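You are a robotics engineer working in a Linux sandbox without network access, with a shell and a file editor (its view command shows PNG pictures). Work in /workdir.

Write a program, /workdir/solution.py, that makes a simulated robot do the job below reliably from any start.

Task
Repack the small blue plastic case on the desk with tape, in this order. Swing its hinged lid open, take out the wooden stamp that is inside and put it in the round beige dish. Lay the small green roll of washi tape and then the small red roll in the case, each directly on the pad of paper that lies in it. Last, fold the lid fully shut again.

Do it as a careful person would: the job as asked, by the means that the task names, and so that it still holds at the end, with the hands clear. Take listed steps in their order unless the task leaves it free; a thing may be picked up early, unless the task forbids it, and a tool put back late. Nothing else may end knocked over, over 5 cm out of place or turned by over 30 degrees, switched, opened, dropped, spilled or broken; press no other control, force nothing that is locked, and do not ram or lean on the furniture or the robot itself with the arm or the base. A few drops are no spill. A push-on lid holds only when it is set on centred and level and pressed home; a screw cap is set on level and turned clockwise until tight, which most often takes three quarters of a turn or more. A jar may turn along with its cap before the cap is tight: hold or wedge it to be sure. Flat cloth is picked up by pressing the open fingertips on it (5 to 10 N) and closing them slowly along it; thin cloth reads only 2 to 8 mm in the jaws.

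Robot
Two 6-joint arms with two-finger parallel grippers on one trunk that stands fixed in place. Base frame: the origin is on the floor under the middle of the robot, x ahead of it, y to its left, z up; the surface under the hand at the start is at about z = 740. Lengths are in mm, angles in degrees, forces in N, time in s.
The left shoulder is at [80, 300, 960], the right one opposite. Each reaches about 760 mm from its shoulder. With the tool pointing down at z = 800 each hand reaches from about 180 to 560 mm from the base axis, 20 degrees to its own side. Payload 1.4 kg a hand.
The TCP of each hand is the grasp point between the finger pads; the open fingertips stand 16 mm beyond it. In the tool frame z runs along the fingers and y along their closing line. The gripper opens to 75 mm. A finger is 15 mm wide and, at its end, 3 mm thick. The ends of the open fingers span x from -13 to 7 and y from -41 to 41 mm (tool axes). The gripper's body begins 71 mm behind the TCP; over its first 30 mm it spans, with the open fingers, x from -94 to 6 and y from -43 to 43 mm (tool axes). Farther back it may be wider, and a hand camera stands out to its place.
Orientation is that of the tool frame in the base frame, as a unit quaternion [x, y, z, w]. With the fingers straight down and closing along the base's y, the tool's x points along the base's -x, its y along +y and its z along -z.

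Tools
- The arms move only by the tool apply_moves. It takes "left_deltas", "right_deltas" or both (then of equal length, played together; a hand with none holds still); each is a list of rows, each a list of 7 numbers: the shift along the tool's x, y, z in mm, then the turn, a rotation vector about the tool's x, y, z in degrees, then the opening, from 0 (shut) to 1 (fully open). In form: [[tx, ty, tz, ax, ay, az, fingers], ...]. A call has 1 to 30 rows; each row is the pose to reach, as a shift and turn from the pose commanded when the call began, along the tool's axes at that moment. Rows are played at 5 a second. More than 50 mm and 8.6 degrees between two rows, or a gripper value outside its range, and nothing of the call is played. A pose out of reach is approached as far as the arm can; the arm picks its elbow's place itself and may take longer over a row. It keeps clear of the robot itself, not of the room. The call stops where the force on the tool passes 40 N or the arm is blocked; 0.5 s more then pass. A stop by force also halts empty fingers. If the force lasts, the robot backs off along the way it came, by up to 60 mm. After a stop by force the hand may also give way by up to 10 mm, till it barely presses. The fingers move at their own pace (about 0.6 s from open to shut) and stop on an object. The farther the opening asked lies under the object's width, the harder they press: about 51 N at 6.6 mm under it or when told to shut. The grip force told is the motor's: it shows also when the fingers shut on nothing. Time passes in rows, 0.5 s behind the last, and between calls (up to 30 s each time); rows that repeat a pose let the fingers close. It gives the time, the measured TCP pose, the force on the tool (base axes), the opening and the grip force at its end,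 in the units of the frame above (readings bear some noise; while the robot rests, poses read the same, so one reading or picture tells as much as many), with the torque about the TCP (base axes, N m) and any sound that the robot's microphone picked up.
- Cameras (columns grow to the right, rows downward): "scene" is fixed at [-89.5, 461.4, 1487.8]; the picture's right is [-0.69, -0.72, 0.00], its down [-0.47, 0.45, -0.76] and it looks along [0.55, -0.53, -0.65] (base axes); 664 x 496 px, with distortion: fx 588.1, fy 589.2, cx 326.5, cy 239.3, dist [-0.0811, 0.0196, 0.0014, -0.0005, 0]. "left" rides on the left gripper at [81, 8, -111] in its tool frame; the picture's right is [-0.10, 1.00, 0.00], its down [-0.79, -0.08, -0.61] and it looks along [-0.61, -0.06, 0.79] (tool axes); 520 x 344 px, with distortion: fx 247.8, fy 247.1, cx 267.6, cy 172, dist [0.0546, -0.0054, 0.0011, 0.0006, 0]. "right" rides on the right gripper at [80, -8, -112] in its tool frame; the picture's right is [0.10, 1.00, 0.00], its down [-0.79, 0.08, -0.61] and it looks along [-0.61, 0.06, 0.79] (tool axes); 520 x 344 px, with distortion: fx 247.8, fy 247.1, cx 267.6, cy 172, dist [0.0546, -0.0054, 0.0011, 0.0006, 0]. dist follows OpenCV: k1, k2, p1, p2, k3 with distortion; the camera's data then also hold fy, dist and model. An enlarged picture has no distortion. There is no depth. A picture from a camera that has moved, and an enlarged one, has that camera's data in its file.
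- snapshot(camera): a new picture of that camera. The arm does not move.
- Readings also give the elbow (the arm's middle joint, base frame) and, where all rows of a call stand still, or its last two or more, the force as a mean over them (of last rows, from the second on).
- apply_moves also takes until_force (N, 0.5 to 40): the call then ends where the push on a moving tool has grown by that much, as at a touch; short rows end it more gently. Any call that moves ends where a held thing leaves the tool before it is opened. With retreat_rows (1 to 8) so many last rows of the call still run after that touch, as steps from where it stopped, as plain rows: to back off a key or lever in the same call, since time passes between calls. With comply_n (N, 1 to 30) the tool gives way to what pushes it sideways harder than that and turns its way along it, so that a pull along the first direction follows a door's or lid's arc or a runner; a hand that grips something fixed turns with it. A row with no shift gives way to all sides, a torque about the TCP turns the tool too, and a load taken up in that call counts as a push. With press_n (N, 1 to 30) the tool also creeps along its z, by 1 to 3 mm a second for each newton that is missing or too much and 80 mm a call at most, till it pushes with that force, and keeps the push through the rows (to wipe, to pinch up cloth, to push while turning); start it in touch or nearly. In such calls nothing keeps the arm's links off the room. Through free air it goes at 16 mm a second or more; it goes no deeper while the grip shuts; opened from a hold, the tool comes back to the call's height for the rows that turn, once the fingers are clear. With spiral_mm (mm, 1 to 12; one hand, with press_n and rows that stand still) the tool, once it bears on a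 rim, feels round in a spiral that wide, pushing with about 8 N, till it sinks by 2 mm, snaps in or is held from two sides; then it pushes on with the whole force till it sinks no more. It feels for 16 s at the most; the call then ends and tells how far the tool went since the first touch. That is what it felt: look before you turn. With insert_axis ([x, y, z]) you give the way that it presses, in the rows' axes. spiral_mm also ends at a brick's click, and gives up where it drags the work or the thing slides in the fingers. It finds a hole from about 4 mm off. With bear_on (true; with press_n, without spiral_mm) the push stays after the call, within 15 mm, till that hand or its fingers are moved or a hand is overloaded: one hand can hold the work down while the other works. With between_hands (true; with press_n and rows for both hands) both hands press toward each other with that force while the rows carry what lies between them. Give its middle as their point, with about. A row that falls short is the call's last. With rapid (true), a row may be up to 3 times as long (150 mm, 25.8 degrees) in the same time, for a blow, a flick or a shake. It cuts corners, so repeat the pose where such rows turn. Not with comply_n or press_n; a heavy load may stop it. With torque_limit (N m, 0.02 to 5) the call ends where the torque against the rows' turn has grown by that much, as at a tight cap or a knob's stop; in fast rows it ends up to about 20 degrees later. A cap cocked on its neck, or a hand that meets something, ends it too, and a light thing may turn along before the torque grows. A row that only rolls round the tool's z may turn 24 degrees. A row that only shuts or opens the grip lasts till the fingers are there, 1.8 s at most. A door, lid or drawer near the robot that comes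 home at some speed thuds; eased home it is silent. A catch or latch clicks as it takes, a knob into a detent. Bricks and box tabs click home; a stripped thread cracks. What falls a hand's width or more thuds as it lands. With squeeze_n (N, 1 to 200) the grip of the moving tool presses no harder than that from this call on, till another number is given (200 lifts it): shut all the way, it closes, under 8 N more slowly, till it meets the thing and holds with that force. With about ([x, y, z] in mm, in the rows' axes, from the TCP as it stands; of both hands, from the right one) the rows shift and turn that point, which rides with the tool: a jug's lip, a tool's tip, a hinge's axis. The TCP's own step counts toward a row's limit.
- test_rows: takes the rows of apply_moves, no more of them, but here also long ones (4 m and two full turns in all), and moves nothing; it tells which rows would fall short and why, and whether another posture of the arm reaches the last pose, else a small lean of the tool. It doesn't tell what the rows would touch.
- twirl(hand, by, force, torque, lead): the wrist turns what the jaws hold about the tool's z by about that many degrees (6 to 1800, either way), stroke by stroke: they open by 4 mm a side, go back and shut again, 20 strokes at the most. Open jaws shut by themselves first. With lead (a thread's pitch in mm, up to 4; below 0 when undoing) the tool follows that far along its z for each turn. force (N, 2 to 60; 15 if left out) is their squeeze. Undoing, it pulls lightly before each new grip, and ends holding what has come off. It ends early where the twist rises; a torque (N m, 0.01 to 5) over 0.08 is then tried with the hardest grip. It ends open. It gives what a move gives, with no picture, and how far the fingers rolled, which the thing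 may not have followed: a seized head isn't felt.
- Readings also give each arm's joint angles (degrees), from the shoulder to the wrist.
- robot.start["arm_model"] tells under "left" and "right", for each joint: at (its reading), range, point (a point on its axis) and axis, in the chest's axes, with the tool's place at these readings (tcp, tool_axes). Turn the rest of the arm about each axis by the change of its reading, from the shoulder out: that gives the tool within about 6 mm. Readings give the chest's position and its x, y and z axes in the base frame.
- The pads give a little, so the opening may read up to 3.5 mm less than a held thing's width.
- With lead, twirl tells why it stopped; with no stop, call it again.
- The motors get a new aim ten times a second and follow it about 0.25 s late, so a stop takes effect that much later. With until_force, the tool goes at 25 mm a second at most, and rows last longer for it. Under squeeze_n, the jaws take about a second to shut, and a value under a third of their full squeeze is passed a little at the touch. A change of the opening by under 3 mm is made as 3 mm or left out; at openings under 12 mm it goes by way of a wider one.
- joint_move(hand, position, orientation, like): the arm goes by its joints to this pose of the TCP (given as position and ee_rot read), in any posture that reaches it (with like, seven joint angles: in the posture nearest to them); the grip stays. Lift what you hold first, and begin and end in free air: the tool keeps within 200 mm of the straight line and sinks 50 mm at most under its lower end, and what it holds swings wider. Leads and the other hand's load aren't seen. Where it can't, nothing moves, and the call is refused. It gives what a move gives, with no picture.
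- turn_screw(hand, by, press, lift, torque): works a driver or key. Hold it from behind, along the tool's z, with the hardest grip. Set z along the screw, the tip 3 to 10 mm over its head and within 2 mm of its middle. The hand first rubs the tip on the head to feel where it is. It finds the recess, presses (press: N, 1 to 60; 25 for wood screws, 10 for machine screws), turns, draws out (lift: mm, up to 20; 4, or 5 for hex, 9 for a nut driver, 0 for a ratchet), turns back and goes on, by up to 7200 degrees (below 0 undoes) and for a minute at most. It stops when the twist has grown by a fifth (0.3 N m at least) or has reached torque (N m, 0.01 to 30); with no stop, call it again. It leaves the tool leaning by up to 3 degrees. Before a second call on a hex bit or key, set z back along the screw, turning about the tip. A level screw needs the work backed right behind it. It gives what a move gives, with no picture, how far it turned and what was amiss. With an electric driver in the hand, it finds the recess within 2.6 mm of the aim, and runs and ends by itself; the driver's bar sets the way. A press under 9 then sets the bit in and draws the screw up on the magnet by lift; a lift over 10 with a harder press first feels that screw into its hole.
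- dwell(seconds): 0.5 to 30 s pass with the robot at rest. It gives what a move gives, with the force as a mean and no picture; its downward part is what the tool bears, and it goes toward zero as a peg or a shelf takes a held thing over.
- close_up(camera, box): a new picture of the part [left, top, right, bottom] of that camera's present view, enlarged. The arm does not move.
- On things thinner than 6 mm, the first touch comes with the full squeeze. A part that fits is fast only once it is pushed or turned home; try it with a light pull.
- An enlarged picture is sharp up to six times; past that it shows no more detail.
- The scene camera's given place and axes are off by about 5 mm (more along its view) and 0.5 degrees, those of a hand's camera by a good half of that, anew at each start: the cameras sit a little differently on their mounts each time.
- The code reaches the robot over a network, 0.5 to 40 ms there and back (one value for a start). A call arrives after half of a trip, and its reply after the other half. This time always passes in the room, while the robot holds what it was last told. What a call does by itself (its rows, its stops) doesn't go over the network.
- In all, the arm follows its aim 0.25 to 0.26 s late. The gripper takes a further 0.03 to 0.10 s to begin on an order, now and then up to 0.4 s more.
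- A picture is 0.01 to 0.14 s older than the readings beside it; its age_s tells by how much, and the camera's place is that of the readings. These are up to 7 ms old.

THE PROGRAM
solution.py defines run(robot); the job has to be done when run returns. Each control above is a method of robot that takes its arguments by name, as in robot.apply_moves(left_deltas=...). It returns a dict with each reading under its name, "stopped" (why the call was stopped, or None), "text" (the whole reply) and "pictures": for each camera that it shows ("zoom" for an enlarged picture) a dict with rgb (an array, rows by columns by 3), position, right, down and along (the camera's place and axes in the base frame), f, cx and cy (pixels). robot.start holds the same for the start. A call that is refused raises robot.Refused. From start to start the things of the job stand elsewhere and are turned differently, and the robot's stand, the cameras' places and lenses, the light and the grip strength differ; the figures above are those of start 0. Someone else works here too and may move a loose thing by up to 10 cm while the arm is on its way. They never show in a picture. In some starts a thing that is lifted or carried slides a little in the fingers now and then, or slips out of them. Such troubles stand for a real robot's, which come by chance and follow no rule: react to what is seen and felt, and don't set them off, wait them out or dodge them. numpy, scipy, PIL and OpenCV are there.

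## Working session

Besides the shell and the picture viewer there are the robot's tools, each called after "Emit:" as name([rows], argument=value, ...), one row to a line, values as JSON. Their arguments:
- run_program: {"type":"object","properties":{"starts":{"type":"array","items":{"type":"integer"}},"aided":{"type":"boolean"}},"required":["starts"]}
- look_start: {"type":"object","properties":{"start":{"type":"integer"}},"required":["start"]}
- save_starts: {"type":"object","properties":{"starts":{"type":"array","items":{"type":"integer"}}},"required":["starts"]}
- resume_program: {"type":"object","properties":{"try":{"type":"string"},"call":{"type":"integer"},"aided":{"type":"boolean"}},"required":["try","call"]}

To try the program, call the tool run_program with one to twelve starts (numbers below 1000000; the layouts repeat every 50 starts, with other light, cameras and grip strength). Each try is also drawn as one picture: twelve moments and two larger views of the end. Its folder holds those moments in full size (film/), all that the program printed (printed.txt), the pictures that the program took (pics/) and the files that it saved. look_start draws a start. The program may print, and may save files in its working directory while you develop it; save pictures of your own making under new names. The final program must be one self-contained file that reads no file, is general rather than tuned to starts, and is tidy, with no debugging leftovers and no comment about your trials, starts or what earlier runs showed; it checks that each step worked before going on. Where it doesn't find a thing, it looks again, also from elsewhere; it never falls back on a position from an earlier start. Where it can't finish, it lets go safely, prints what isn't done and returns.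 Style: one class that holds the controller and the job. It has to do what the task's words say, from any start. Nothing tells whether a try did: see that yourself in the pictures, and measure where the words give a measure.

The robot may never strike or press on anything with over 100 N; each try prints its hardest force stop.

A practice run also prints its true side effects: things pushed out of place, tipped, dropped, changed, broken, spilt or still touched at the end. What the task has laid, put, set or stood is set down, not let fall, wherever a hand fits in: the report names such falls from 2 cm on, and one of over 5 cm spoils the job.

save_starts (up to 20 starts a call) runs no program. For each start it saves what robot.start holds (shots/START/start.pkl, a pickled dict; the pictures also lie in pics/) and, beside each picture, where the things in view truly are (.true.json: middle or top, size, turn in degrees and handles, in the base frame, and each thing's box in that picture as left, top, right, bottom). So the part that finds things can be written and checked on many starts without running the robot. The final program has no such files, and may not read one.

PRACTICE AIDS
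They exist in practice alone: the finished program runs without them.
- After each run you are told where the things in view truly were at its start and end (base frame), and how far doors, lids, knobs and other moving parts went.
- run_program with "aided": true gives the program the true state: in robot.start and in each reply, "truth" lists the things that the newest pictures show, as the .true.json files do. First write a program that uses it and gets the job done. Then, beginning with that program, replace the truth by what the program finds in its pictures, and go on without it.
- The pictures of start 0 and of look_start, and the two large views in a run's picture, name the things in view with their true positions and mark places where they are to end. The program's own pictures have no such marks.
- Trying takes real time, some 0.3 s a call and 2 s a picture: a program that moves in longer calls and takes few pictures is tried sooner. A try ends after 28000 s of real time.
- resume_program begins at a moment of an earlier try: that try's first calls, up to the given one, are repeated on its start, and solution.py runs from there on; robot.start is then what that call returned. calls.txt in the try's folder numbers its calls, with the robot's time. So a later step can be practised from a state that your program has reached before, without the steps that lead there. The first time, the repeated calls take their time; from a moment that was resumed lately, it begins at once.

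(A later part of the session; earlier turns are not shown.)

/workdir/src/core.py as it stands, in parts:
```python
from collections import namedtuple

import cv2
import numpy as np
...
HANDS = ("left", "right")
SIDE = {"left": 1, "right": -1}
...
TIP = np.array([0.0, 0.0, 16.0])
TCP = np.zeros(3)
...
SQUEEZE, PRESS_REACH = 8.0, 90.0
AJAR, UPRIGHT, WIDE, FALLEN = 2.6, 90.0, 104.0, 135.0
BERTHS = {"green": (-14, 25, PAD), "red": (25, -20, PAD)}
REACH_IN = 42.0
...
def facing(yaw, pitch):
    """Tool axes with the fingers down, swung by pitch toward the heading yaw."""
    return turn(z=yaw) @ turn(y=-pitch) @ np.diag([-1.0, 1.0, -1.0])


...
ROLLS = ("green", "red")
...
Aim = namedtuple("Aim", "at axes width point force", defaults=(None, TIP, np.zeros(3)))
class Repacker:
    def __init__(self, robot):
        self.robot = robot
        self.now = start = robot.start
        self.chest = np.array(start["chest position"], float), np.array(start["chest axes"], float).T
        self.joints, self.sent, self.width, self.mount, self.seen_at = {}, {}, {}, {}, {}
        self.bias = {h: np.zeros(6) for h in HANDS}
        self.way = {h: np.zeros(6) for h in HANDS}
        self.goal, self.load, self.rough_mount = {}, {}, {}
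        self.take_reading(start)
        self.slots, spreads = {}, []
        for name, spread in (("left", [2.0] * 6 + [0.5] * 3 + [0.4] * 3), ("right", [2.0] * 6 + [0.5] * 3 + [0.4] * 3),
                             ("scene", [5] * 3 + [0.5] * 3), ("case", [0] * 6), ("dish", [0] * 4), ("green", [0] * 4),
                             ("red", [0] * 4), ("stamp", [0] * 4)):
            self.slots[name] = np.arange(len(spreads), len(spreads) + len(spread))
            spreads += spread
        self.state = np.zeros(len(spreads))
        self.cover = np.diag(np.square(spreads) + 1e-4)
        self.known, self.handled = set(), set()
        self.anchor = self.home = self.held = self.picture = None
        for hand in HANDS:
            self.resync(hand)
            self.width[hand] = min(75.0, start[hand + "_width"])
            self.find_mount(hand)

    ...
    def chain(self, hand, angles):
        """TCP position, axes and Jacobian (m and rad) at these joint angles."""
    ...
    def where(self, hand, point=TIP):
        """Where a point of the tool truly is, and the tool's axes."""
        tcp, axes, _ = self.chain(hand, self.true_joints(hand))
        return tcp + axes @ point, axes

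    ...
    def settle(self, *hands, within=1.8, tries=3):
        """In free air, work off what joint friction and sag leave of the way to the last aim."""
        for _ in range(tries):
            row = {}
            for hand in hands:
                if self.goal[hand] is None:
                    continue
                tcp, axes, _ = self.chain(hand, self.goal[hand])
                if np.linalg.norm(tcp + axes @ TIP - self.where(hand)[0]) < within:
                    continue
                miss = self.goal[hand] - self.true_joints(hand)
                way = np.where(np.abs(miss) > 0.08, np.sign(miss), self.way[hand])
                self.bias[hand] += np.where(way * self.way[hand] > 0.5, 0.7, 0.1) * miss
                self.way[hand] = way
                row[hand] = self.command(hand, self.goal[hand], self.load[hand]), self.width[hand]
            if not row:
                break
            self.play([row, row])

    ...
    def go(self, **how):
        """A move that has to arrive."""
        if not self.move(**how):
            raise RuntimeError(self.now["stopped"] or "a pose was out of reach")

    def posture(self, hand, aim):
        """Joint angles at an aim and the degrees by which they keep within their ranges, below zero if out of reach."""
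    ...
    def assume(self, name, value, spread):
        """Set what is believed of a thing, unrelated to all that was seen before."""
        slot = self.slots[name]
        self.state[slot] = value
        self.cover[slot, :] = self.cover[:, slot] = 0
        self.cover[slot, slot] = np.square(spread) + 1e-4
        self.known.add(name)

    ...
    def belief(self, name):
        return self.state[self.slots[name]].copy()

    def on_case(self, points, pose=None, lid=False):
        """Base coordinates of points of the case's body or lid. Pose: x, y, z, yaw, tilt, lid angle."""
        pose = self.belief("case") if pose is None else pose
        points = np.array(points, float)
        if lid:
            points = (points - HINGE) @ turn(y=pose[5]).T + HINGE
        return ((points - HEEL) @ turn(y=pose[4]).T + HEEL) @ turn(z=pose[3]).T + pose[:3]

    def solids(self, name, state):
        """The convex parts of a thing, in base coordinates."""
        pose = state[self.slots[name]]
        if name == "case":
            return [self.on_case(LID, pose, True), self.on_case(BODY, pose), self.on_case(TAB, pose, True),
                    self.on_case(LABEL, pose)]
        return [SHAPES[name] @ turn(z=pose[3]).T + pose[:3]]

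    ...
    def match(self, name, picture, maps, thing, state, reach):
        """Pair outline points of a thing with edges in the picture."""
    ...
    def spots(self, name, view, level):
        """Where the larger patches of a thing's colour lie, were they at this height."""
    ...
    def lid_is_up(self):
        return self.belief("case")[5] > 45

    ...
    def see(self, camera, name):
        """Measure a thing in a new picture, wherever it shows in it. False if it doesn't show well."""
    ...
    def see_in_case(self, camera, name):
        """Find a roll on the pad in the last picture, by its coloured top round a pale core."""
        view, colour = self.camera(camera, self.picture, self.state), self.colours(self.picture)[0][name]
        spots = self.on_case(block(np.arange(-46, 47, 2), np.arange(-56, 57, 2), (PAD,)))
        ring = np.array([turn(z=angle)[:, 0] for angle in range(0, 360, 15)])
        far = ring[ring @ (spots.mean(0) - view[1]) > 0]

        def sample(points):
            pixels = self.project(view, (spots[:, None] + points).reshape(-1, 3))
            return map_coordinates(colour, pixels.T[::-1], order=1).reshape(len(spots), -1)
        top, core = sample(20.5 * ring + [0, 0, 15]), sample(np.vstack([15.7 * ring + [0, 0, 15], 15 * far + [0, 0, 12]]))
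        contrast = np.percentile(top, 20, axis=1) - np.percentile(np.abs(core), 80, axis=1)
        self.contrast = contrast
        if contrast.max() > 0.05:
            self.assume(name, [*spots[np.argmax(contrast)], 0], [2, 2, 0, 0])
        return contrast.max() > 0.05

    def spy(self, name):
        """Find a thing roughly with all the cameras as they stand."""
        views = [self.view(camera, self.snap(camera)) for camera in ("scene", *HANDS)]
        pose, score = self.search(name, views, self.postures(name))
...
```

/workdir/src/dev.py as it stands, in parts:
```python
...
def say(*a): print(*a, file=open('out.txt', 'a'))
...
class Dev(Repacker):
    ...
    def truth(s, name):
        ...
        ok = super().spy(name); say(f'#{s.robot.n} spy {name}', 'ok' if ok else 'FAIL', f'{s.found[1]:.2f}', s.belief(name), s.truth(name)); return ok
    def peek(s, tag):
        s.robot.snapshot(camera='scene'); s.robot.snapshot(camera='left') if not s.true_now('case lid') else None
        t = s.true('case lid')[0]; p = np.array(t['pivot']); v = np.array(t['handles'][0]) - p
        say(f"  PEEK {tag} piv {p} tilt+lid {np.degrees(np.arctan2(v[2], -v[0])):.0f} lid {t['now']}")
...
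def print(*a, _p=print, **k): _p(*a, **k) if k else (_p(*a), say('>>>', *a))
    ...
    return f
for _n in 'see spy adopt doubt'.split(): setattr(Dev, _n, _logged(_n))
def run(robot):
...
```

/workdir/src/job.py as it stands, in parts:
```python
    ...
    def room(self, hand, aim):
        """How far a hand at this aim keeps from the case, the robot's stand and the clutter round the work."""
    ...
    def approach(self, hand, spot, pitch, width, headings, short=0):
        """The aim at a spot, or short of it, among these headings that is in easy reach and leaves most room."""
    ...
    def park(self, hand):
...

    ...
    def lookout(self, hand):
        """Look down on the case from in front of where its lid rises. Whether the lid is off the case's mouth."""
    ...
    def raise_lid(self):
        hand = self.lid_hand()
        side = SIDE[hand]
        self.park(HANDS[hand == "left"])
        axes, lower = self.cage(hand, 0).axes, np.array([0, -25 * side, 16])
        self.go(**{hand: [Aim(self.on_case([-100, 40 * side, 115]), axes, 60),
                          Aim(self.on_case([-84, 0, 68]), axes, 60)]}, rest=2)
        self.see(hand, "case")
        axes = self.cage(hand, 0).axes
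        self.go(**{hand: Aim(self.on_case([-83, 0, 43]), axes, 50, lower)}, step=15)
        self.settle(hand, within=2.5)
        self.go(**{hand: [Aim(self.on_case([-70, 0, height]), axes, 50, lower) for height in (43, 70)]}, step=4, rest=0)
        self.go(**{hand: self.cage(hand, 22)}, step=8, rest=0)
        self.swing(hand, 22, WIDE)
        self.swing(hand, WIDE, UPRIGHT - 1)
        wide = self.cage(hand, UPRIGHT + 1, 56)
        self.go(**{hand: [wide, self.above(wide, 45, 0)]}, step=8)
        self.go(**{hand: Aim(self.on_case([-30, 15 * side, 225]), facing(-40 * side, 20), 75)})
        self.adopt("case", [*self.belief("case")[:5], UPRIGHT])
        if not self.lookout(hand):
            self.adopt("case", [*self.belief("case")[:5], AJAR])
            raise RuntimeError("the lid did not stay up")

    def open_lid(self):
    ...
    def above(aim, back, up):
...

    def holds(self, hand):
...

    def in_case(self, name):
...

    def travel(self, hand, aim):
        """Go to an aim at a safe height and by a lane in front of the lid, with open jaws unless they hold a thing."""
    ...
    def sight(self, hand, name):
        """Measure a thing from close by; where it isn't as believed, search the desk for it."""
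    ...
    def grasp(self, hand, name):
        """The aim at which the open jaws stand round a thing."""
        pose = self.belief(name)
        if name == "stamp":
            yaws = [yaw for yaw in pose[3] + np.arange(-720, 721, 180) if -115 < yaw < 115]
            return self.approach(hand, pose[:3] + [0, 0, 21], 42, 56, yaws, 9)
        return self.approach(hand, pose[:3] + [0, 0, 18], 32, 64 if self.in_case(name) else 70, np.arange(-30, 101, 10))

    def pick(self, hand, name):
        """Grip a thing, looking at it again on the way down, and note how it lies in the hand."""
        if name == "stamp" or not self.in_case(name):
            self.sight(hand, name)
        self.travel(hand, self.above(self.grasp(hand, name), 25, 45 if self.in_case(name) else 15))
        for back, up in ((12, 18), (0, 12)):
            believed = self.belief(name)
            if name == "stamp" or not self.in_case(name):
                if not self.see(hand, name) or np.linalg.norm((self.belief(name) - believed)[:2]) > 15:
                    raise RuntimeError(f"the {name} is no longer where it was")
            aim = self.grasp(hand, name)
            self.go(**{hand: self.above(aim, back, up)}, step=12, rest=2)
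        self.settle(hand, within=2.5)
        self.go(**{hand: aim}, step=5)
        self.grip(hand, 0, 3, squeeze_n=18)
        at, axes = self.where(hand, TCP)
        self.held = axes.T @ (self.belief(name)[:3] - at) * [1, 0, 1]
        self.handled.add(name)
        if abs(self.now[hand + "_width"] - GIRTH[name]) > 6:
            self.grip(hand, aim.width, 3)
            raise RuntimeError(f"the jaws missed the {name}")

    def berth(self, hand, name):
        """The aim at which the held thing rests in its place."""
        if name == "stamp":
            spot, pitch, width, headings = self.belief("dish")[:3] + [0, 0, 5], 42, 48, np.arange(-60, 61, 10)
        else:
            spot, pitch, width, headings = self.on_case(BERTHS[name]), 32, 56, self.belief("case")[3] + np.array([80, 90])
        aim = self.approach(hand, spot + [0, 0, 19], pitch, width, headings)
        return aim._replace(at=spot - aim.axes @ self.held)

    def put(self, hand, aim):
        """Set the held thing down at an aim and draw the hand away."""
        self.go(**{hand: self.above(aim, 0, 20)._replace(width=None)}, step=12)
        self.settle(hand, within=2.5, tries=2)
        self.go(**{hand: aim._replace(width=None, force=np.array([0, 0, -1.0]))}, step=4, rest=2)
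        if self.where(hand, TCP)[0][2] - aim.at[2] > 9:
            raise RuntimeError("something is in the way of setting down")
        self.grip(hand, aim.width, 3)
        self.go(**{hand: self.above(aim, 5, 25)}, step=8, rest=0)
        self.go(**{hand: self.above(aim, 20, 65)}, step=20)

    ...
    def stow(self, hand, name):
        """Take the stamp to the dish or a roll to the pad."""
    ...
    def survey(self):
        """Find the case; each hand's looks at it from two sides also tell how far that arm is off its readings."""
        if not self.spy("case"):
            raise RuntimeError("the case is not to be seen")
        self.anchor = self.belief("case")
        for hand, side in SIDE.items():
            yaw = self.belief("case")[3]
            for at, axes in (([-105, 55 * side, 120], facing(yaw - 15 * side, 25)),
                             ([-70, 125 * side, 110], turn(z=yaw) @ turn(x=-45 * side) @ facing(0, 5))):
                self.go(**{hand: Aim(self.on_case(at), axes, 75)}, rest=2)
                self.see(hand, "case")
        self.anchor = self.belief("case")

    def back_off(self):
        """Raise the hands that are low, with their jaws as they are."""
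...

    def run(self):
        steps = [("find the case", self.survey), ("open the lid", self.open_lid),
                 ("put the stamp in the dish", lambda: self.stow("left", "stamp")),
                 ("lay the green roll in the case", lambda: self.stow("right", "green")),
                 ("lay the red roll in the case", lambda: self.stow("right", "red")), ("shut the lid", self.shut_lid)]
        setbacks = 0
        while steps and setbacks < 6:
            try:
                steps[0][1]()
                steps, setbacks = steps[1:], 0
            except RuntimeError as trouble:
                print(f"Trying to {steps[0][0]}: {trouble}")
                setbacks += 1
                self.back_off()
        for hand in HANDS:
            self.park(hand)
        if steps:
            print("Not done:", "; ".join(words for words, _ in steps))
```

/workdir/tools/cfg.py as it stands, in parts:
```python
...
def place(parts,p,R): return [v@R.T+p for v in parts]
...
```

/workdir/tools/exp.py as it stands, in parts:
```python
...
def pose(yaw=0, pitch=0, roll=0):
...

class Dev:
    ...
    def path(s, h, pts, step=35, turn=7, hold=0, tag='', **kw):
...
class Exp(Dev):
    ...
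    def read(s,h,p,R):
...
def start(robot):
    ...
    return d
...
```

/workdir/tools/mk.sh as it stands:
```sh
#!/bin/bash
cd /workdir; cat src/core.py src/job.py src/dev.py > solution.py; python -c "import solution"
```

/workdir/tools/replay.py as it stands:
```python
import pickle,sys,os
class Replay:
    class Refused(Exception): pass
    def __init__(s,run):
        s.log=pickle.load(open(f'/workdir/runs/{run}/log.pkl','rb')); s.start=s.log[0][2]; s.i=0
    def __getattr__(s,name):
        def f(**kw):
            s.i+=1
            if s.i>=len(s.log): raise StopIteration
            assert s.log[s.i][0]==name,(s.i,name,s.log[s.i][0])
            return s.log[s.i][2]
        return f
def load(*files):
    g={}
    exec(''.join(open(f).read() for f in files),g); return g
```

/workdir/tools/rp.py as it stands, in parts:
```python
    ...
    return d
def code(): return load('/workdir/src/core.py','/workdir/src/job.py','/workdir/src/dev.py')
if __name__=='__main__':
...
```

```bash
cd /workdir; python - <<'EOF'
import re
p='src/job.py'; s=open(p).read()
s=s.replace('''            return self.approach(hand, pose[:3] + [0, 0, 21], 42, 56, yaws, 9)
        return self.approach(hand, pose[:3] + [0, 0, 18], 32, 64 if self.in_case(name) else 70, np.arange(-30, 101, 10))''','''            return self.approach(hand, pose[:3] + [0, 0, 21], REACH_IN, 56, yaws, 9)
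        return self.approach(hand, pose[:3] + [0, 0, 18], REACH_IN, 60 if self.in_case(name) else 70, np.arange(-60, 101, 10))''')
s=s.replace('''            spot, pitch, width, headings = self.belief("dish")[:3] + [0, 0, 5], 42, 48, np.arange(-60, 61, 10)
        else:
            spot, pitch, width, headings = self.on_case(BERTHS[name]), 32, 56, self.belief("case")[3] + np.array([80, 90])
        aim = self.approach(hand, spot + [0, 0, 19], pitch, width, headings)''','''            spot, width, headings = self.belief("dish")[:3] + [0, 0, 5], 48, np.arange(-60, 61, 10)
        else:
            spot, width, headings = self.on_case(BERTHS[name]), 56, self.belief("case")[3] + np.arange(-10, 31, 10)
        aim = self.approach(hand, spot + [0, 0, 19], REACH_IN, width, headings)''')
open(p,'w').write(s)
EOF
cat > tools/offplan.py <<'EOF'
import sys,pickle; sys.path.insert(0,'/workdir/tools')
from replay import load
import numpy as np
np.set_printoptions(precision=0,suppress=True,linewidth=200)
g=load('/workdir/src/core.py','/workdir/src/job.py')
class R:
    class Refused(Exception): pass
    def __init__(s,i): s.start=pickle.load(open(f'/workdir/shots/{i}/start.pkl','rb'))
def make(i,c):
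    d=g['Repacker'](R(i)); d.assume('case',[c[0]-10,c[1],740,0,0,92],[1]*6); d.anchor=np.array([*c,740,0,0,0.]); return d
def desc(d,h,f):
    try: a=f()
    except RuntimeError as e: return 'NONE'
    z=a.axes[:,2]; return f"h{np.degrees(np.arctan2(z[1],z[0])):4.0f} p{np.degrees(np.arccos(-z[2])):2.0f} r{d.room(h,a):3.0f} m{d.posture(h,a)[1]:3.0f}"
if __name__=='__main__':
  for i,c,dish,rolls in pickle.load(open('/workdir/tools/layouts.pkl','rb')):
    d=make(i,c); d.held=np.array([0,0,0.])
    out=[]
    d.assume('dish',[c[0]+dish[0][0],c[1]+dish[0][1],740,0],[1]*4)
    d.assume('stamp',[c[0]-10+41,c[1],756,0],[1]*4)
    out.append(desc(d,'left',lambda:d.grasp('left','stamp')))
    a=d.grasp('left','stamp'); d.held=a.axes.T@(d.belief('stamp')[:3]-a.at)
    out.append(desc(d,'left',lambda:d.berth('left','stamp')))
    for r,n in zip(rolls,('green','red')):
        d.assume(n,[c[0]+r[0],c[1]+r[1],740,0],[1]*4)
        out.append(desc(d,'right',lambda:d.grasp('right',n)))
        d.held=g['facing'](0,42).T@[0,0,-18.]
        out.append(desc(d,'right',lambda:d.berth('right',n)))
    print(i,c,' | '.join(out))
EOF
python tools/offplan.py
```

```text
0 [410, 20] h   0 p42 r 17 m 60 | h -10 p42 r 27 m 20 | h  30 p42 r 25 m 24 | h  20 p42 r 11 m 64 | h   0 p42 r 23 m 57 | h -10 p42 r 13 m 54
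1 [460, 20] h   0 p42 r 17 m 63 | h -10 p42 r 25 m 31 | h  10 p42 r 48 m 23 | h  20 p42 r 11 m 71 | h  10 p42 r 57 m 62 | h -10 p42 r 13 m 56
2 [410, 20] h   0 p42 r 17 m 60 | h -20 p42 r 46 m 37 | h -60 p42 r 27 m 28 | h  20 p42 r 11 m 64 | h  70 p42 r 21 m 55 | h -10 p42 r 13 m 54
3 [460, 20] h   0 p42 r 17 m 63 | h -20 p42 r 47 m 27 | h  10 p42 r 68 m 29 | h  20 p42 r 11 m 71 | h  20 p42 r 49 m 53 | h -10 p42 r 13 m 56
4 [510, -30] h   0 p42 r 17 m 49 | h -20 p42 r 43 m 61 | h   0 p42 r 96 m 43 | h  20 p42 r 11 m 74 | h -10 p42 r 37 m 72 | h -10 p42 r 13 m 60
5 [460, 70] h   0 p42 r 17 m 66 | h -10 p42 r 20 m 17 | h  60 p42 r 23 m 52 | h  20 p42 r 11 m 66 | h  30 p42 r 28 m 21 | h -10 p42 r 13 m 53
6 [510, -30] h   0 p42 r 17 m 49 | h -20 p42 r 42 m 48 | h  10 p42 r 26 m 68 | h  20 p42 r 11 m 74 | h  10 p42 r 68 m 28 | h -10 p42 r 13 m 60
7 [460, -30] h   0 p42 r 17 m 60 | h   0 p42 r 18 m 15 | h   0 p42 r 81 m 30 | h  20 p42 r 11 m 63 | h   0 p42 r 24 m 68 | h -10 p42 r 13 m 58
8 [460, -30] h   0 p42 r 17 m 60 | h -20 p42 r 30 m 34 | h  10 p42 r 81 m 31 | h  20 p42 r 11 m 63 | h   0 p42 r 22 m 61 | h -10 p42 r 13 m 58
9 [460, 70] h   0 p42 r 17 m 66 | h   0 p42 r 49 m 22 | h  20 p42 r 22 m 65 | h  20 p42 r 11 m 66 | h  30 p42 r 42 m 41 | h -10 p42 r 13 m 53
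10 [460, 20] h   0 p42 r 17 m 63 | h -20 p42 r 58 m 32 | h  20 p42 r 27 m 51 | h  20 p42 r 11 m 71 | h   0 p42 r 67 m 53 | h -10 p42 r 13 m 56
11 [460, 20] h   0 p42 r 17 m 63 | h -10 p42 r 56 m 35 | h  10 p42 r 78 m 30 | h  20 p42 r 11 m 71 | h   0 p42 r 26 m 69 | h -10 p42 r 13 m 56
12 [460, 70] h   0 p42 r 17 m 66 | h   0 p42 r 38 m 51 | h  20 p42 r100 m 40 | h  20 p42 r 11 m 66 | h   0 p42 r 37 m 56 | h -10 p42 r 13 m 53
13 [460, 20] h   0 p42 r 17 m 63 | h -20 p42 r 54 m 37 | h  20 p42 r 68 m 33 | h  20 p42 r 11 m 71 | h   0 p42 r 24 m 50 | h -10 p42 r 13 m 56
14 [460, 20] h   0 p42 r 17 m 63 | h -10 p42 r 49 m 42 | h  40 p42 r 26 m 18 | h  20 p42 r 11 m 71 | h  10 p42 r 63 m 58 | h -10 p42 r 13 m 56
15 [410, 20] h   0 p42 r 17 m 60 | h -10 p42 r 53 m 30 | h  70 p42 r 39 m 20 | h  20 p42 r 11 m 64 | h  20 p42 r 72 m 36 | h -10 p42 r 13 m 54
16 [460, -30] h   0 p42 r 17 m 60 | h -20 p42 r 42 m 47 | h  10 p42 r 70 m 29 | h  20 p42 r 11 m 63 | h   0 p42 r106 m 36 | h -10 p42 r 13 m 58
17 [460, -30] h   0 p42 r 17 m 60 | h -20 p42 r 47 m 38 | h  70 p42 r 24 m 52 | h  20 p42 r 11 m 63 | h -10 p42 r 30 m 65 | h -10 p42 r 13 m 58
18 [460, 70] h   0 p42 r 17 m 66 | h   0 p42 r 43 m 44 | h  90 p42 r 27 m 50 | h  20 p42 r 11 m 66 | h  20 p42 r 32 m 72 | h -10 p42 r 13 m 53
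19 [510, 20] h   0 p42 r 17 m 63 | h -10 p42 r 55 m 45 | h  20 p42 r 70 m 46 | h  20 p42 r 11 m 67 | h  10 p42 r 24 m 62 | h -10 p42 r 13 m 54
20 [510, 20] h   0 p42 r 17 m 63 | h -20 p42 r 60 m 33 | h  60 p42 r 25 m 54 | h  20 p42 r 11 m 67 | h -10 p42 r 23 m 65 | h -10 p42 r 13 m 54
21 [460, -30] h   0 p42 r 17 m 60 | h -10 p42 r 25 m 38 | h   0 p42 r 71 m 27 | h  20 p42 r 11 m 63 | h  60 p42 r 10 m 57 | h -10 p42 r 13 m 58
22 [460, 20] h   0 p42 r 17 m 63 | h -10 p42 r 55 m 36 | h  10 p42 r 33 m 20 | h  20 p42 r 11 m 71 | h  70 p42 r 25 m 55 | h -10 p42 r 13 m 56
23 [410, 20] h   0 p42 r 17 m 60 | h -40 p42 r 17 m 16 | h  20 p42 r 34 m 39 | h  20 p42 r 11 m 64 | h  10 p42 r 71 m 30 | h -10 p42 r 13 m 54
24 [510, 20] h   0 p42 r 17 m 63 | h  10 p42 r 56 m 29 | h  40 p42 r 23 m 44 | h  20 p42 r 11 m 67 | h  10 p42 r113 m 55 | h -10 p42 r 13 m 54
25 [460, 20] h   0 p42 r 17 m 63 | h -10 p42 r 37 m 30 | h  20 p42 r 56 m 29 | h  20 p42 r 11 m 71 | h  10 p42 r 36 m 68 | h -10 p42 r 13 m 56
26 [460, -30] h   0 p42 r 17 m 60 | h -20 p42 r 20 m 19 | h  10 p42 r 40 m 50 | h  20 p42 r 11 m 63 | h   0 p42 r 61 m 58 | h -10 p42 r 13 m 58
27 [510, 70] h   0 p42 r 17 m 68 | h   0 p42 r 41 m 36 | h  60 p42 r 30 m 57 | h  20 p42 r 11 m 53 | h  20 p42 r101 m 54 | h -10 p42 r 13 m 36
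28 [460, 70] h   0 p42 r 17 m 66 | h   0 p42 r 28 m 17 | h  30 p42 r 29 m 65 | h  20 p42 r 11 m 66 | h   0 p42 r 38 m 59 | h -10 p42 r 13 m 53
29 [460, 20] h   0 p42 r 17 m 63 | h -10 p42 r 52 m 44 | h  40 p42 r 26 m 18 | h  20 p42 r 11 m 71 | h  10 p42 r 68 m 59 | h -10 p42 r 13 m 56
```

```bash
cd /workdir; for r in 036_start1 036_start7 037_start7 038_start7; do echo $r; python - <<EOF
import re,numpy as np
tag=''
for l in open('runs/$r/out.txt'):
    if l.startswith('=='): tag=l.strip()
    m=re.match(r'\s+#(\d+) \S+ (\w) tcp \[(.*?)\] err \[(.*?)\]',l)
    if m:
        e=np.array(m[4].split(),float)
        if np.linalg.norm(e)>8: print(' ',m[1],m[2],tag,e.round())
EOF
done; sed -n '/== pick right green/,/== stow right red/p' runs/038_start7/out.txt | sed -E 's/ +/ /g' | cut -c1-140
```

```text
036_start1
  19 l == stand_case [ -3. -25.  25.]
  19 r == stand_case [-3. 28. 28.]
  20 l == stand_case [ -7. -26.  17.]
  20 r == stand_case [-6. 26. 18.]
  31 l == stand_case [-9.  1. -3.]
  58 l == lay_case [-6.  2. -5.]
036_start7
  20 l == stand_case [-7.  4. -2.]
  20 r == stand_case [-13.  -3.  -4.]
  49 l == lay_case [32.  5. 49.]
  49 r == lay_case [40. -4. 50.]
037_start7
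  24 r == stand_case [-5. -1.  7.]
  26 l == stand_case [-9.  6.  5.]
  26 r == stand_case [-17.  -2.   8.]
  128 r == put right [ 3.  9. 14.]
  129 r == put right [ 4.  8. 14.]
  130 r == put right [ 5. 10. 14.]
  131 r == put right [8. 8. 9.]
  132 r == put right [18.  8.  8.]
  133 r == put right [21.  7.  9.]
  134 r == put right [ 3. -9. -8.]
  135 r == put right [ 3. -7. -5.]
038_start7
  18 l == stand_case [-13.   7.   8.]
  18 r == stand_case [-11.  -1.   1.]
  109 r == put right [7. 5. 8.]
  110 r == put right [6. 5. 8.]
  122 r == sight right red [ 8. -2. 19.]
  124 r == sight right red [ 16. -13.  25.]
  126 r == sight right red [ 22. -20.  40.]
  127 r == sight right red [ 23. -20.  40.]
  128 r == sight right red [ 24. -20.  42.]
  129 r == sight right red [ 24. -20.  42.]
  130 r == sight right red [ 28. -18.  53.]
  131 r == sight right red [ 30. -17.  54.]
  132 r == sight right red [ 30. -17.  54.]
  133 r == back_off [ -8.  26. -16.]
== pick right green
== sight right green
#94 spy green ok 0.65 [ 420.7 -322.5 740. 0. ] d [ 0.7 -0.5 0. ] yaw -137.0 tilt 0
 #95 182.0 r tcp [ 399.4 -319.7 834.3] err [-1.3 1.5 -0.7] defl 5 F [-0.5, 0.7, 1.5] w 74.9 0.1
#96 see r green ok 0.76>0.82 [40/41 40/41 40/41] [ 426.5 -323.1 740. 0. ] d [ 6.5 -1.1 -0. ] yaw -137.0 tilt 0
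 #97 184.4 r tcp [ 410.4 -322.1 793.5] err [-2.9 1. -0.7] defl 5 F [0.7, 0.5, 2.0] w 74.9 0.0
#98 see r green ok 0.87>0.87 [47/47 47/47 47/47] [ 427.4 -323.1 740. -0. ] d [ 7.4 -1.1 -0. ] yaw -137.0 tilt 0
 #99 185.9 r tcp [ 418.5 -322.6 784.8] err [-2.5 0.5 -1.3] defl 5 F [-3.2, 1.4, 1.9] w 69.7 0.0
#100 see r green ok 0.86>0.87 [48/48 48/48 48/48] [ 426.9 -322.9 740. -0. ] d [ 6.9 -0.9 -0. ] yaw -137.0 tilt 0
 #101 187.7 r tcp [ 425.3 -322.7 769.1] err [-1.6 0.2 -0.9] defl 4 F [-3.7, 1.2, 1.0] w 69.7 0.0
 #102 189.1 r tcp [ 428.5 -323. 760.5] err [ 1.6 -0.1 2.6] defl 7 F [-5.1, 0.7, 5.6] w 69.7 0.0
 #103 191.8 r tcp [ 429.8 -323.1 759.5] err [ 2.8 -0.2 1.6] defl 7 F [-2.2, 0.2, 4.3] w 46.8 14.5
 #104 196.8 r tcp [392.2 -57.4 890.7] err [-0.9 0. 0.1] defl 3 F [-2.2, -1.4, -0.9] w 46.8 15.0
#105 see r case ok 0.92>0.97 [178/179 178/179 179/179 93/95 121/128 178/179 178/179 164/165 164/165 164/165 96/98 130/136 100/100 164/165] [
 #106 203.1 r tcp [445.5 -4.9 843.7] err [-0.3 -0.1 0.3] defl 3 F [-5.6, -1.6, -0.9] w 46.8 14.6
#107 see r case FAIL 0.80>0.07 [120/120 120/120 67/67 41/42 64/64 63/63 116/118 162/163 162/163 76/76 42/43 90/91 71/71 90/90] [450.8 -28.9 
== put right
 #108 206.4 r tcp [444.1 2.5 795.7] err [-1.5 -0.6 0.1] defl 7 F [0.9, -0.9, 2.0] w 46.8 14.8
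 #109 208.8 r tcp [452.5 8.3 783.8] err [6.9 5.2 8.3] defl 23 F [-0.7, 0.4, 3.1] w 46.8 14.5
 #110 209.9 r tcp [451.1 7.7 783. ] err [5.6 4.6 7.5] defl 22 F [-0.1, -1.2, 3.0] w 55.6 0.1
 #111 211.5 r tcp [445.5 0.6 803.4] err [-0.2 0.1 -1.4] defl 9 F [1.0, 2.1, -2.2] w 55.6 0.0
 #112 212.8 r tcp [444.6 -8. 855.7] err [-1.4 -0.5 -1.9] defl 10 F [-0.6, 0.3, -3.1] w 55.6 0.1
 #113 217.2 r tcp [392.7 -56.6 890.2] err [-0.6 1.2 -0.4] defl 2 F [-3.3, -3.0, -0.8] w 74.6 0.0
#114 see r case ok 0.93>0.93 [171/172 171/172 178/178 103/105 119/123 96/100 178/178 162/162 162/162 163/163 84/89 130/135 83/89 163/163] [4
 #115 222.8 r tcp [ 385.8 -293.9 924.9] err [-2.3 -0.1 -0.8] defl 2 F [3.4, -0.5, 0.3] w 74.6 0.1
== stow right red
```

```bash
cd /workdir; python - <<'EOF'
p='src/core.py'; s=open(p).read()
s=s.replace('AJAR, UPRIGHT, WIDE, FALLEN = 2.6, 90.0, 104.0, 135.0','AJAR, UPRIGHT, WIDE = 2.6, 90.0, 104.0')
s=s.replace('''        if name == "case":
            lid = self.slots[name][5]
            pose[5] = self.state[lid] = (AJAR, 0, FALLEN, UPRIGHT)[np.digitize(pose[5], (AJAR / 2, 45, 115))]
''','''        if name == "case" and not self.lid_is_up():
            pose[5] = self.state[self.slots[name][5]] = AJAR if pose[5] < AJAR / 2 else 0
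''')
s=s.replace('''                tcp, axes, _ = self.chain(hand, self.goal[hand])
                if np.linalg.norm(tcp + axes @ TIP - self.where(hand)[0]) < within:
                    continue
''','''                tcp, axes, _ = self.chain(hand, self.goal[hand])
                short = np.linalg.norm(tcp + axes @ TIP - self.where(hand)[0])
                if short > 14:
                    raise RuntimeError("something holds the arm back")
                if short < within:
                    continue
''')
s=s.replace('''        self.contrast = contrast
        if contrast.max() > 0.05:
            self.assume(name, [*spots[np.argmax(contrast)], 0], [2, 2, 0, 0])
        return contrast.max() > 0.05
''','''        self.known.discard(name)
        if contrast.max() > 0.05:
            self.assume(name, [*spots[np.argmax(contrast)], 0], [2, 2, 0, 0])
        return name in self.known
''')
s=s.replace('self.anchor = self.home = self.held = self.picture = None','self.anchor = self.home = self.held = self.taken = self.picture = None')
open(p,'w').write(s)

p='src/job.py'; s=open(p).read()
s=s.replace('''        return self.approach(hand, pose[:3] + [0, 0, 18], REACH_IN, 60 if self.in_case(name) else 70, np.arange(-60, 101, 10))''',
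'''        width, headings = (60, np.arange(-30, 51, 10)) if self.in_case(name) else (70, np.arange(-60, 101, 10))
        return self.approach(hand, pose[:3] + [0, 0, 18], REACH_IN, width, headings, 5)''')
s=s.replace('''        self.held = axes.T @ (self.belief(name)[:3] - at) * [1, 0, 1]
''','''        self.held, self.taken = axes.T @ (self.belief(name)[:3] - at) * [1, 0, 1], aim
''')
a=s.index('    def berth('); b=s.index('    def put(')
s=s[:a]+'''    def place_on_pad(self, name):
        """Where a roll is to lie: in its own berth, or farther from the other roll if that lies too near."""
        spot, other = self.on_case(BERTHS[name]), ROLLS[name == "green"]
        if self.in_case(other):
            away = (spot - self.belief(other)[:3]) * [1, 1, 0]
            spot += away * max(0.0, 57 / np.linalg.norm(away) - 1)
        return spot

    def berth(self, hand, name):
        """The aim at which the held thing rests in its place."""
        if name == "stamp":
            spot, width, headings = self.belief("dish")[:3] + [0, 0, 5], 48, np.arange(-60, 61, 10)
        else:
            spot, width, headings = self.place_on_pad(name), 56, self.belief("case")[3] + np.arange(-10, 31, 10)
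        aim = self.approach(hand, spot + [0, 0, 19], REACH_IN, width, headings, 5)
        return aim._replace(at=spot - aim.axes @ self.held)

'''+s[b:]
s=s.replace('''        self.lookout(hand)
        return True

''','''        self.lookout(hand)
        return self.see_in_case(hand, name) and np.linalg.norm(self.belief(name)[:3] - self.place_on_pad(name)) < 12

''')
s=s.replace('''        if name == "stamp":
            self.sight(hand, "dish")
        else:
            self.lookout(hand)
        self.travel(hand, self.above(self.berth(hand, name), 15, 55))
        self.see(hand, "dish" if name == "stamp" else "case")
        self.put(hand, self.berth(hand, name))
''','''        target = "dish" if name == "stamp" else "case"
        if name == "stamp":
            self.sight(hand, target)
        believed = self.belief(target)
        self.travel(hand, self.above(self.berth(hand, name), 15, 55))
        if not self.see(hand, target) or np.linalg.norm((self.belief(target) - believed)[:2]) > 15:
            self.sight(hand, target) if name == "stamp" else self.lookout(hand)
            self.travel(hand, self.above(self.berth(hand, name), 15, 55))
        self.put(hand, self.berth(hand, name))
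''')
s=s.replace('''        if not self.spy("case"):
            raise RuntimeError("the case is not to be seen")
        self.anchor = self.belief("case")
        for hand, side''','''        headings = [25, 50]
        while not self.spy("case"):
            if not headings:
                raise RuntimeError("the case is not to be seen")
            heading = headings.pop(0)
            self.go(**{hand: Aim(self.where(hand, TCP)[0], facing(-heading * side, 15), 75, TCP)
                       for hand, side in SIDE.items()}, rest=2)
        self.anchor = self.belief("case")
        for hand, side''')
a=s.index('    def run(self):')
s=s[:a]+'''    def withdraw(self):
        """Put what is still in a hand back where it was taken, and take the hands out of the way."""
        for hand in HANDS:
            if self.holds(hand):
                self.travel(hand, self.above(self.taken, 15, 55))
                self.put(hand, self.taken)
            if self.anchor is not None:
                self.park(hand)

    def attempt(self, words, step):
        """Try a step again after each setback, going on from what is then seen and felt."""
        for _ in range(6):
            try:
                step()
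                return True
            except RuntimeError as trouble:
                print(f"Trying to {words}: {trouble}")
                with suppress(RuntimeError):
                    self.back_off()
        return False

    def run(self):
        steps = [("find the case", self.survey), ("open the lid", self.open_lid),
                 ("put the stamp in the dish", lambda: self.stow("left", "stamp")),
                 ("lay the green roll in the case", lambda: self.stow("right", "green")),
                 ("lay the red roll in the case", lambda: self.stow("right", "red")), ("shut the lid", self.shut_lid)]
        while steps and self.attempt(*steps[0]):
            del steps[0]
        self.attempt("clear the hands", self.withdraw)
        print("Not done: " + "; ".join(words for words, _ in steps) if steps else "The case is repacked and shut.")
'''
open(p,'w').write(s)
p='src/core.py'; s=open(p).read()
s=s.replace('from collections import namedtuple\n','from collections import namedtuple\nfrom contextlib import suppress\n')
open(p,'w').write(s)

p='src/dev.py'; s=open(p).read()
s=s.replace('''    def peek(s, tag):''','''    def see_in_case(s, cam, name):
        ok = super().see_in_case(cam, name); say(f'#{s.robot.n} in_case {name}', 'ok' if ok else 'FAIL', s.belief(name), 'off berth', s.belief(name)[:2] - s.place_on_pad(name)[:2], s.truth(name)); return ok
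    def peek(s, tag):''')
s=s.replace("'see spy adopt doubt'","'see spy adopt doubt see_in_case'").replace('let_go','withdraw')
open(p,'w').write(s)
EOF
tools/mk.sh; python tools/offplan.py | awk -F'|' '{print $1"|"$3"|"$4"|"$5"|"$6}' | grep -E "NONE|r +-?[0-9] |m +-?[0-9] "; echo done
```

```text
done
```

Emit:
run_program(starts=[7,0,19], aided=true)

```text
start 7: the program ran to its end; ended at 301 s after 156 calls; force stops 0; side effects: none; picture: runs/039_start7/film.png
truly, at the start (base frame, mm): autumn leaves project case lid middle [459.0, -30.0, 798.0], turned to -0.0 degrees (shut 0.0, open 170.0); rubber stamp middle [460.0, -30.0, 771.0], turned -180.0 degrees; sorting dish middle [366.0, 309.0, 758.0], turned -75.0 degrees; washi tape middle [420.0, -322.0, 747.0], turned -137.0 degrees; paper pad middle [460.0, -30.0, 750.0], turned -90.0 degrees; washi tape middle [562.0, -321.0, 747.0], turned 113.0 degrees; sequin packet middle [536.0, 385.0, 875.0], turned 179.0 degrees; sequin packet middle [532.0, 387.0, 846.0], turned 180.0 degrees; sequin packet middle [536.0, 386.0, 817.0], turned 178.0 degrees; sequin packet middle [531.0, 393.0, 788.0], turned -179.0 degrees; basket middle [535.0, 390.0, 802.0], turned -90.0 degrees; class card middle [400.0, -430.0, 741.0], turned -180.0 degrees; sequin packet middle [532.0, 389.0, 759.0], turned -178.0 degrees; stapler arm middle [635.0, 239.0, 781.0], turned to -0.0 degrees (shut 0.0, open 9.0); stapler middle [635.0, 240.0, 756.0], turned -100.0 degrees; gel pen middle [655.0, -209.0, 979.0], turned -31.0 degrees
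truly, at the end (base frame, mm): autumn leaves project case lid middle [451.0, -32.0, 798.0], turned to -0.0 degrees (shut 0.0, open 170.0); rubber stamp middle [362.0, 312.0, 760.0], turned -178.0 degrees; sorting dish middle [367.0, 311.0, 758.0], turned -76.0 degrees; washi tape middle [435.0, -10.0, 763.0], turned -115.0 degrees; paper pad middle [461.0, -30.0, 750.0], turned -89.0 degrees; washi tape middle [474.0, -53.0, 763.0], turned 105.0 degrees; sequin packet middle [536.0, 385.0, 875.0], turned 179.0 degrees; sequin packet middle [532.0, 387.0, 846.0], turned 180.0 degrees; class card middle [401.0, -429.0, 741.0], turned -180.0 degrees; sequin packet middle [536.0, 386.0, 817.0], turned 178.0 degrees; basket middle [535.0, 390.0, 802.0], turned -90.0 degrees; sequin packet middle [531.0, 393.0, 788.0], turned -179.0 degrees; sequin packet middle [532.0, 389.0, 759.0], turned -178.0 degrees; coloured pencil middle [648.0, 114.0, 910.0], turned -176.0 degrees; stapler arm middle [635.0, 239.0, 781.0], turned to -0.0 degrees (shut 0.0, open 9.0); coloured pencil middle [646.0, 98.0, 910.0], turned -117.0 degrees
truly, parts that move: autumn leaves project case lid turns from 0 (shut) to 170 (open) degrees: -0 at the start, -0 to 104.9 on the way, -0 at the end; stapler arm turns from 0 (shut) to 9 (open) degrees: -0 at the start, -0 to -0 on the way, -0 at the end
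The case is repacked and shut.

start 0: the program ran to its end; ended at 294 s after 156 calls; force stops 0; side effects: none; picture: runs/039_start0/film.png
truly, at the start (base frame, mm): autumn leaves project case lid middle [409.0, 20.0, 798.0], turned to -0.0 degrees (shut 0.0, open 170.0); rubber stamp middle [410.0, 20.0, 771.0], turned -180.0 degrees; sorting dish middle [378.0, 229.0, 758.0], turned -152.0 degrees; washi tape middle [357.0, -144.0, 747.0], turned 161.0 degrees; paper pad middle [410.0, 20.0, 750.0], turned -90.0 degrees; washi tape middle [522.0, -246.0, 747.0], turned 97.0 degrees; sequin packet middle [486.0, 435.0, 875.0], turned 179.0 degrees; sequin packet middle [482.0, 437.0, 846.0], turned 180.0 degrees; class card middle [350.0, -380.0, 741.0], turned -180.0 degrees; sequin packet middle [486.0, 436.0, 817.0], turned 178.0 degrees; basket middle [485.0, 440.0, 802.0], turned -90.0 degrees; sequin packet middle [481.0, 443.0, 788.0], turned -179.0 degrees; sequin packet middle [482.0, 439.0, 759.0], turned -178.0 degrees; stapler arm middle [585.0, 289.0, 781.0], turned to -0.0 degrees (shut 0.0, open 9.0); stapler middle [585.0, 290.0, 756.0], turned -100.0 degrees; gel pen middle [616.0, -336.0, 1006.0], turned -177.0 degrees
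truly, at the end (base frame, mm): autumn leaves project case lid middle [404.0, 20.0, 798.0], turned to -0.0 degrees (shut 0.0, open 170.0); rubber stamp middle [372.0, 233.0, 760.0], turned 169.0 degrees; sorting dish middle [377.0, 230.0, 758.0], turned -152.0 degrees; washi tape middle [388.0, 41.0, 763.0], turned 139.0 degrees; paper pad middle [415.0, 20.0, 750.0], turned -92.0 degrees; washi tape middle [426.0, -5.0, 763.0], turned 76.0 degrees; sequin packet middle [486.0, 435.0, 875.0], turned 179.0 degrees; sequin packet middle [482.0, 437.0, 846.0], turned 180.0 degrees; sequin packet middle [486.0, 436.0, 817.0], turned 178.0 degrees; class card middle [350.0, -380.0, 741.0], turned -180.0 degrees; basket middle [485.0, 440.0, 802.0], turned -90.0 degrees; sequin packet middle [481.0, 443.0, 788.0], turned -179.0 degrees; sequin packet middle [482.0, 439.0, 759.0], turned -178.0 degrees; gel pen middle [605.0, -159.0, 979.0], turned -31.0 degrees; stapler arm middle [585.0, 289.0, 781.0], turned to -0.0 degrees (shut 0.0, open 9.0); gel pen middle [620.0, -268.0, 1006.0], turned 180.0 degrees
truly, parts that move: autumn leaves project case lid turns from 0 (shut) to 170 (open) degrees: -0 at the start, -0 to 100.5 on the way, -0 at the end; stapler arm turns from 0 (shut) to 9 (open) degrees: -0 at the start, -0 to -0 on the way, -0 at the end
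The case is repacked and shut.

start 19: the program ran to its end; ended at 304 s after 167 calls; force stops 0; side effects: none; picture: runs/039_start19/film.png
truly, at the start (base frame, mm): autumn leaves project case lid middle [509.0, 20.0, 798.0], turned to -0.0 degrees (shut 0.0, open 170.0); rubber stamp middle [510.0, 20.0, 771.0], turned -180.0 degrees; sorting dish middle [478.0, 200.0, 758.0], turned 101.0 degrees; washi tape middle [470.0, -187.0, 747.0], turned -57.0 degrees; paper pad middle [510.0, 20.0, 750.0], turned -90.0 degrees; washi tape middle [618.0, -183.0, 747.0], turned -28.0 degrees; class card middle [450.0, -380.0, 741.0], turned -180.0 degrees; sequin packet middle [586.0, 435.0, 875.0], turned 179.0 degrees; sequin packet middle [582.0, 437.0, 846.0], turned 180.0 degrees; sequin packet middle [586.0, 436.0, 817.0], turned 178.0 degrees; sequin packet middle [581.0, 443.0, 788.0], turned -179.0 degrees; basket middle [585.0, 440.0, 802.0], turned -90.0 degrees; sequin packet middle [582.0, 439.0, 759.0], turned -178.0 degrees; stapler arm middle [685.0, 289.0, 781.0], turned to -0.0 degrees (shut 0.0, open 9.0); stapler middle [685.0, 290.0, 756.0], turned -100.0 degrees; project case middle [510.0, 20.0, 768.0], turned -90.0 degrees
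truly, at the end (base frame, mm): autumn leaves project case lid middle [478.0, 20.0, 798.0], turned to -0.0 degrees (shut 0.0, open 170.0); rubber stamp middle [475.0, 203.0, 760.0], turned 169.0 degrees; sorting dish middle [479.0, 201.0, 758.0], turned 98.0 degrees; washi tape middle [464.0, 41.0, 763.0], turned -49.0 degrees; paper pad middle [489.0, 19.0, 750.0], turned -91.0 degrees; washi tape middle [501.0, -5.0, 763.0], turned -48.0 degrees; sequin packet middle [586.0, 435.0, 875.0], turned 179.0 degrees; sequin packet middle [582.0, 437.0, 846.0], turned 180.0 degrees; sequin packet middle [586.0, 436.0, 817.0], turned 178.0 degrees; class card middle [450.0, -380.0, 741.0], turned -180.0 degrees; basket middle [585.0, 440.0, 802.0], turned -90.0 degrees; sequin packet middle [581.0, 443.0, 788.0], turned -179.0 degrees; sequin packet middle [582.0, 439.0, 759.0], turned -178.0 degrees; stapler arm middle [685.0, 289.0, 781.0], turned to -0.0 degrees (shut 0.0, open 9.0); gel pen middle [705.0, -159.0, 979.0], turned -31.0 degrees; coloured pencil middle [698.0, 164.0, 910.0], turned -176.0 degrees
truly, parts that move: autumn leaves project case lid turns from 0 (shut) to 170 (open) degrees: -0 at the start, -0 to 103.6 on the way, -0 at the end; stapler arm turns from 0 (shut) to 9 (open) degrees: -0 at the start, -0 to -0 on the way, -0 at the end
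The case is repacked and shut.
```

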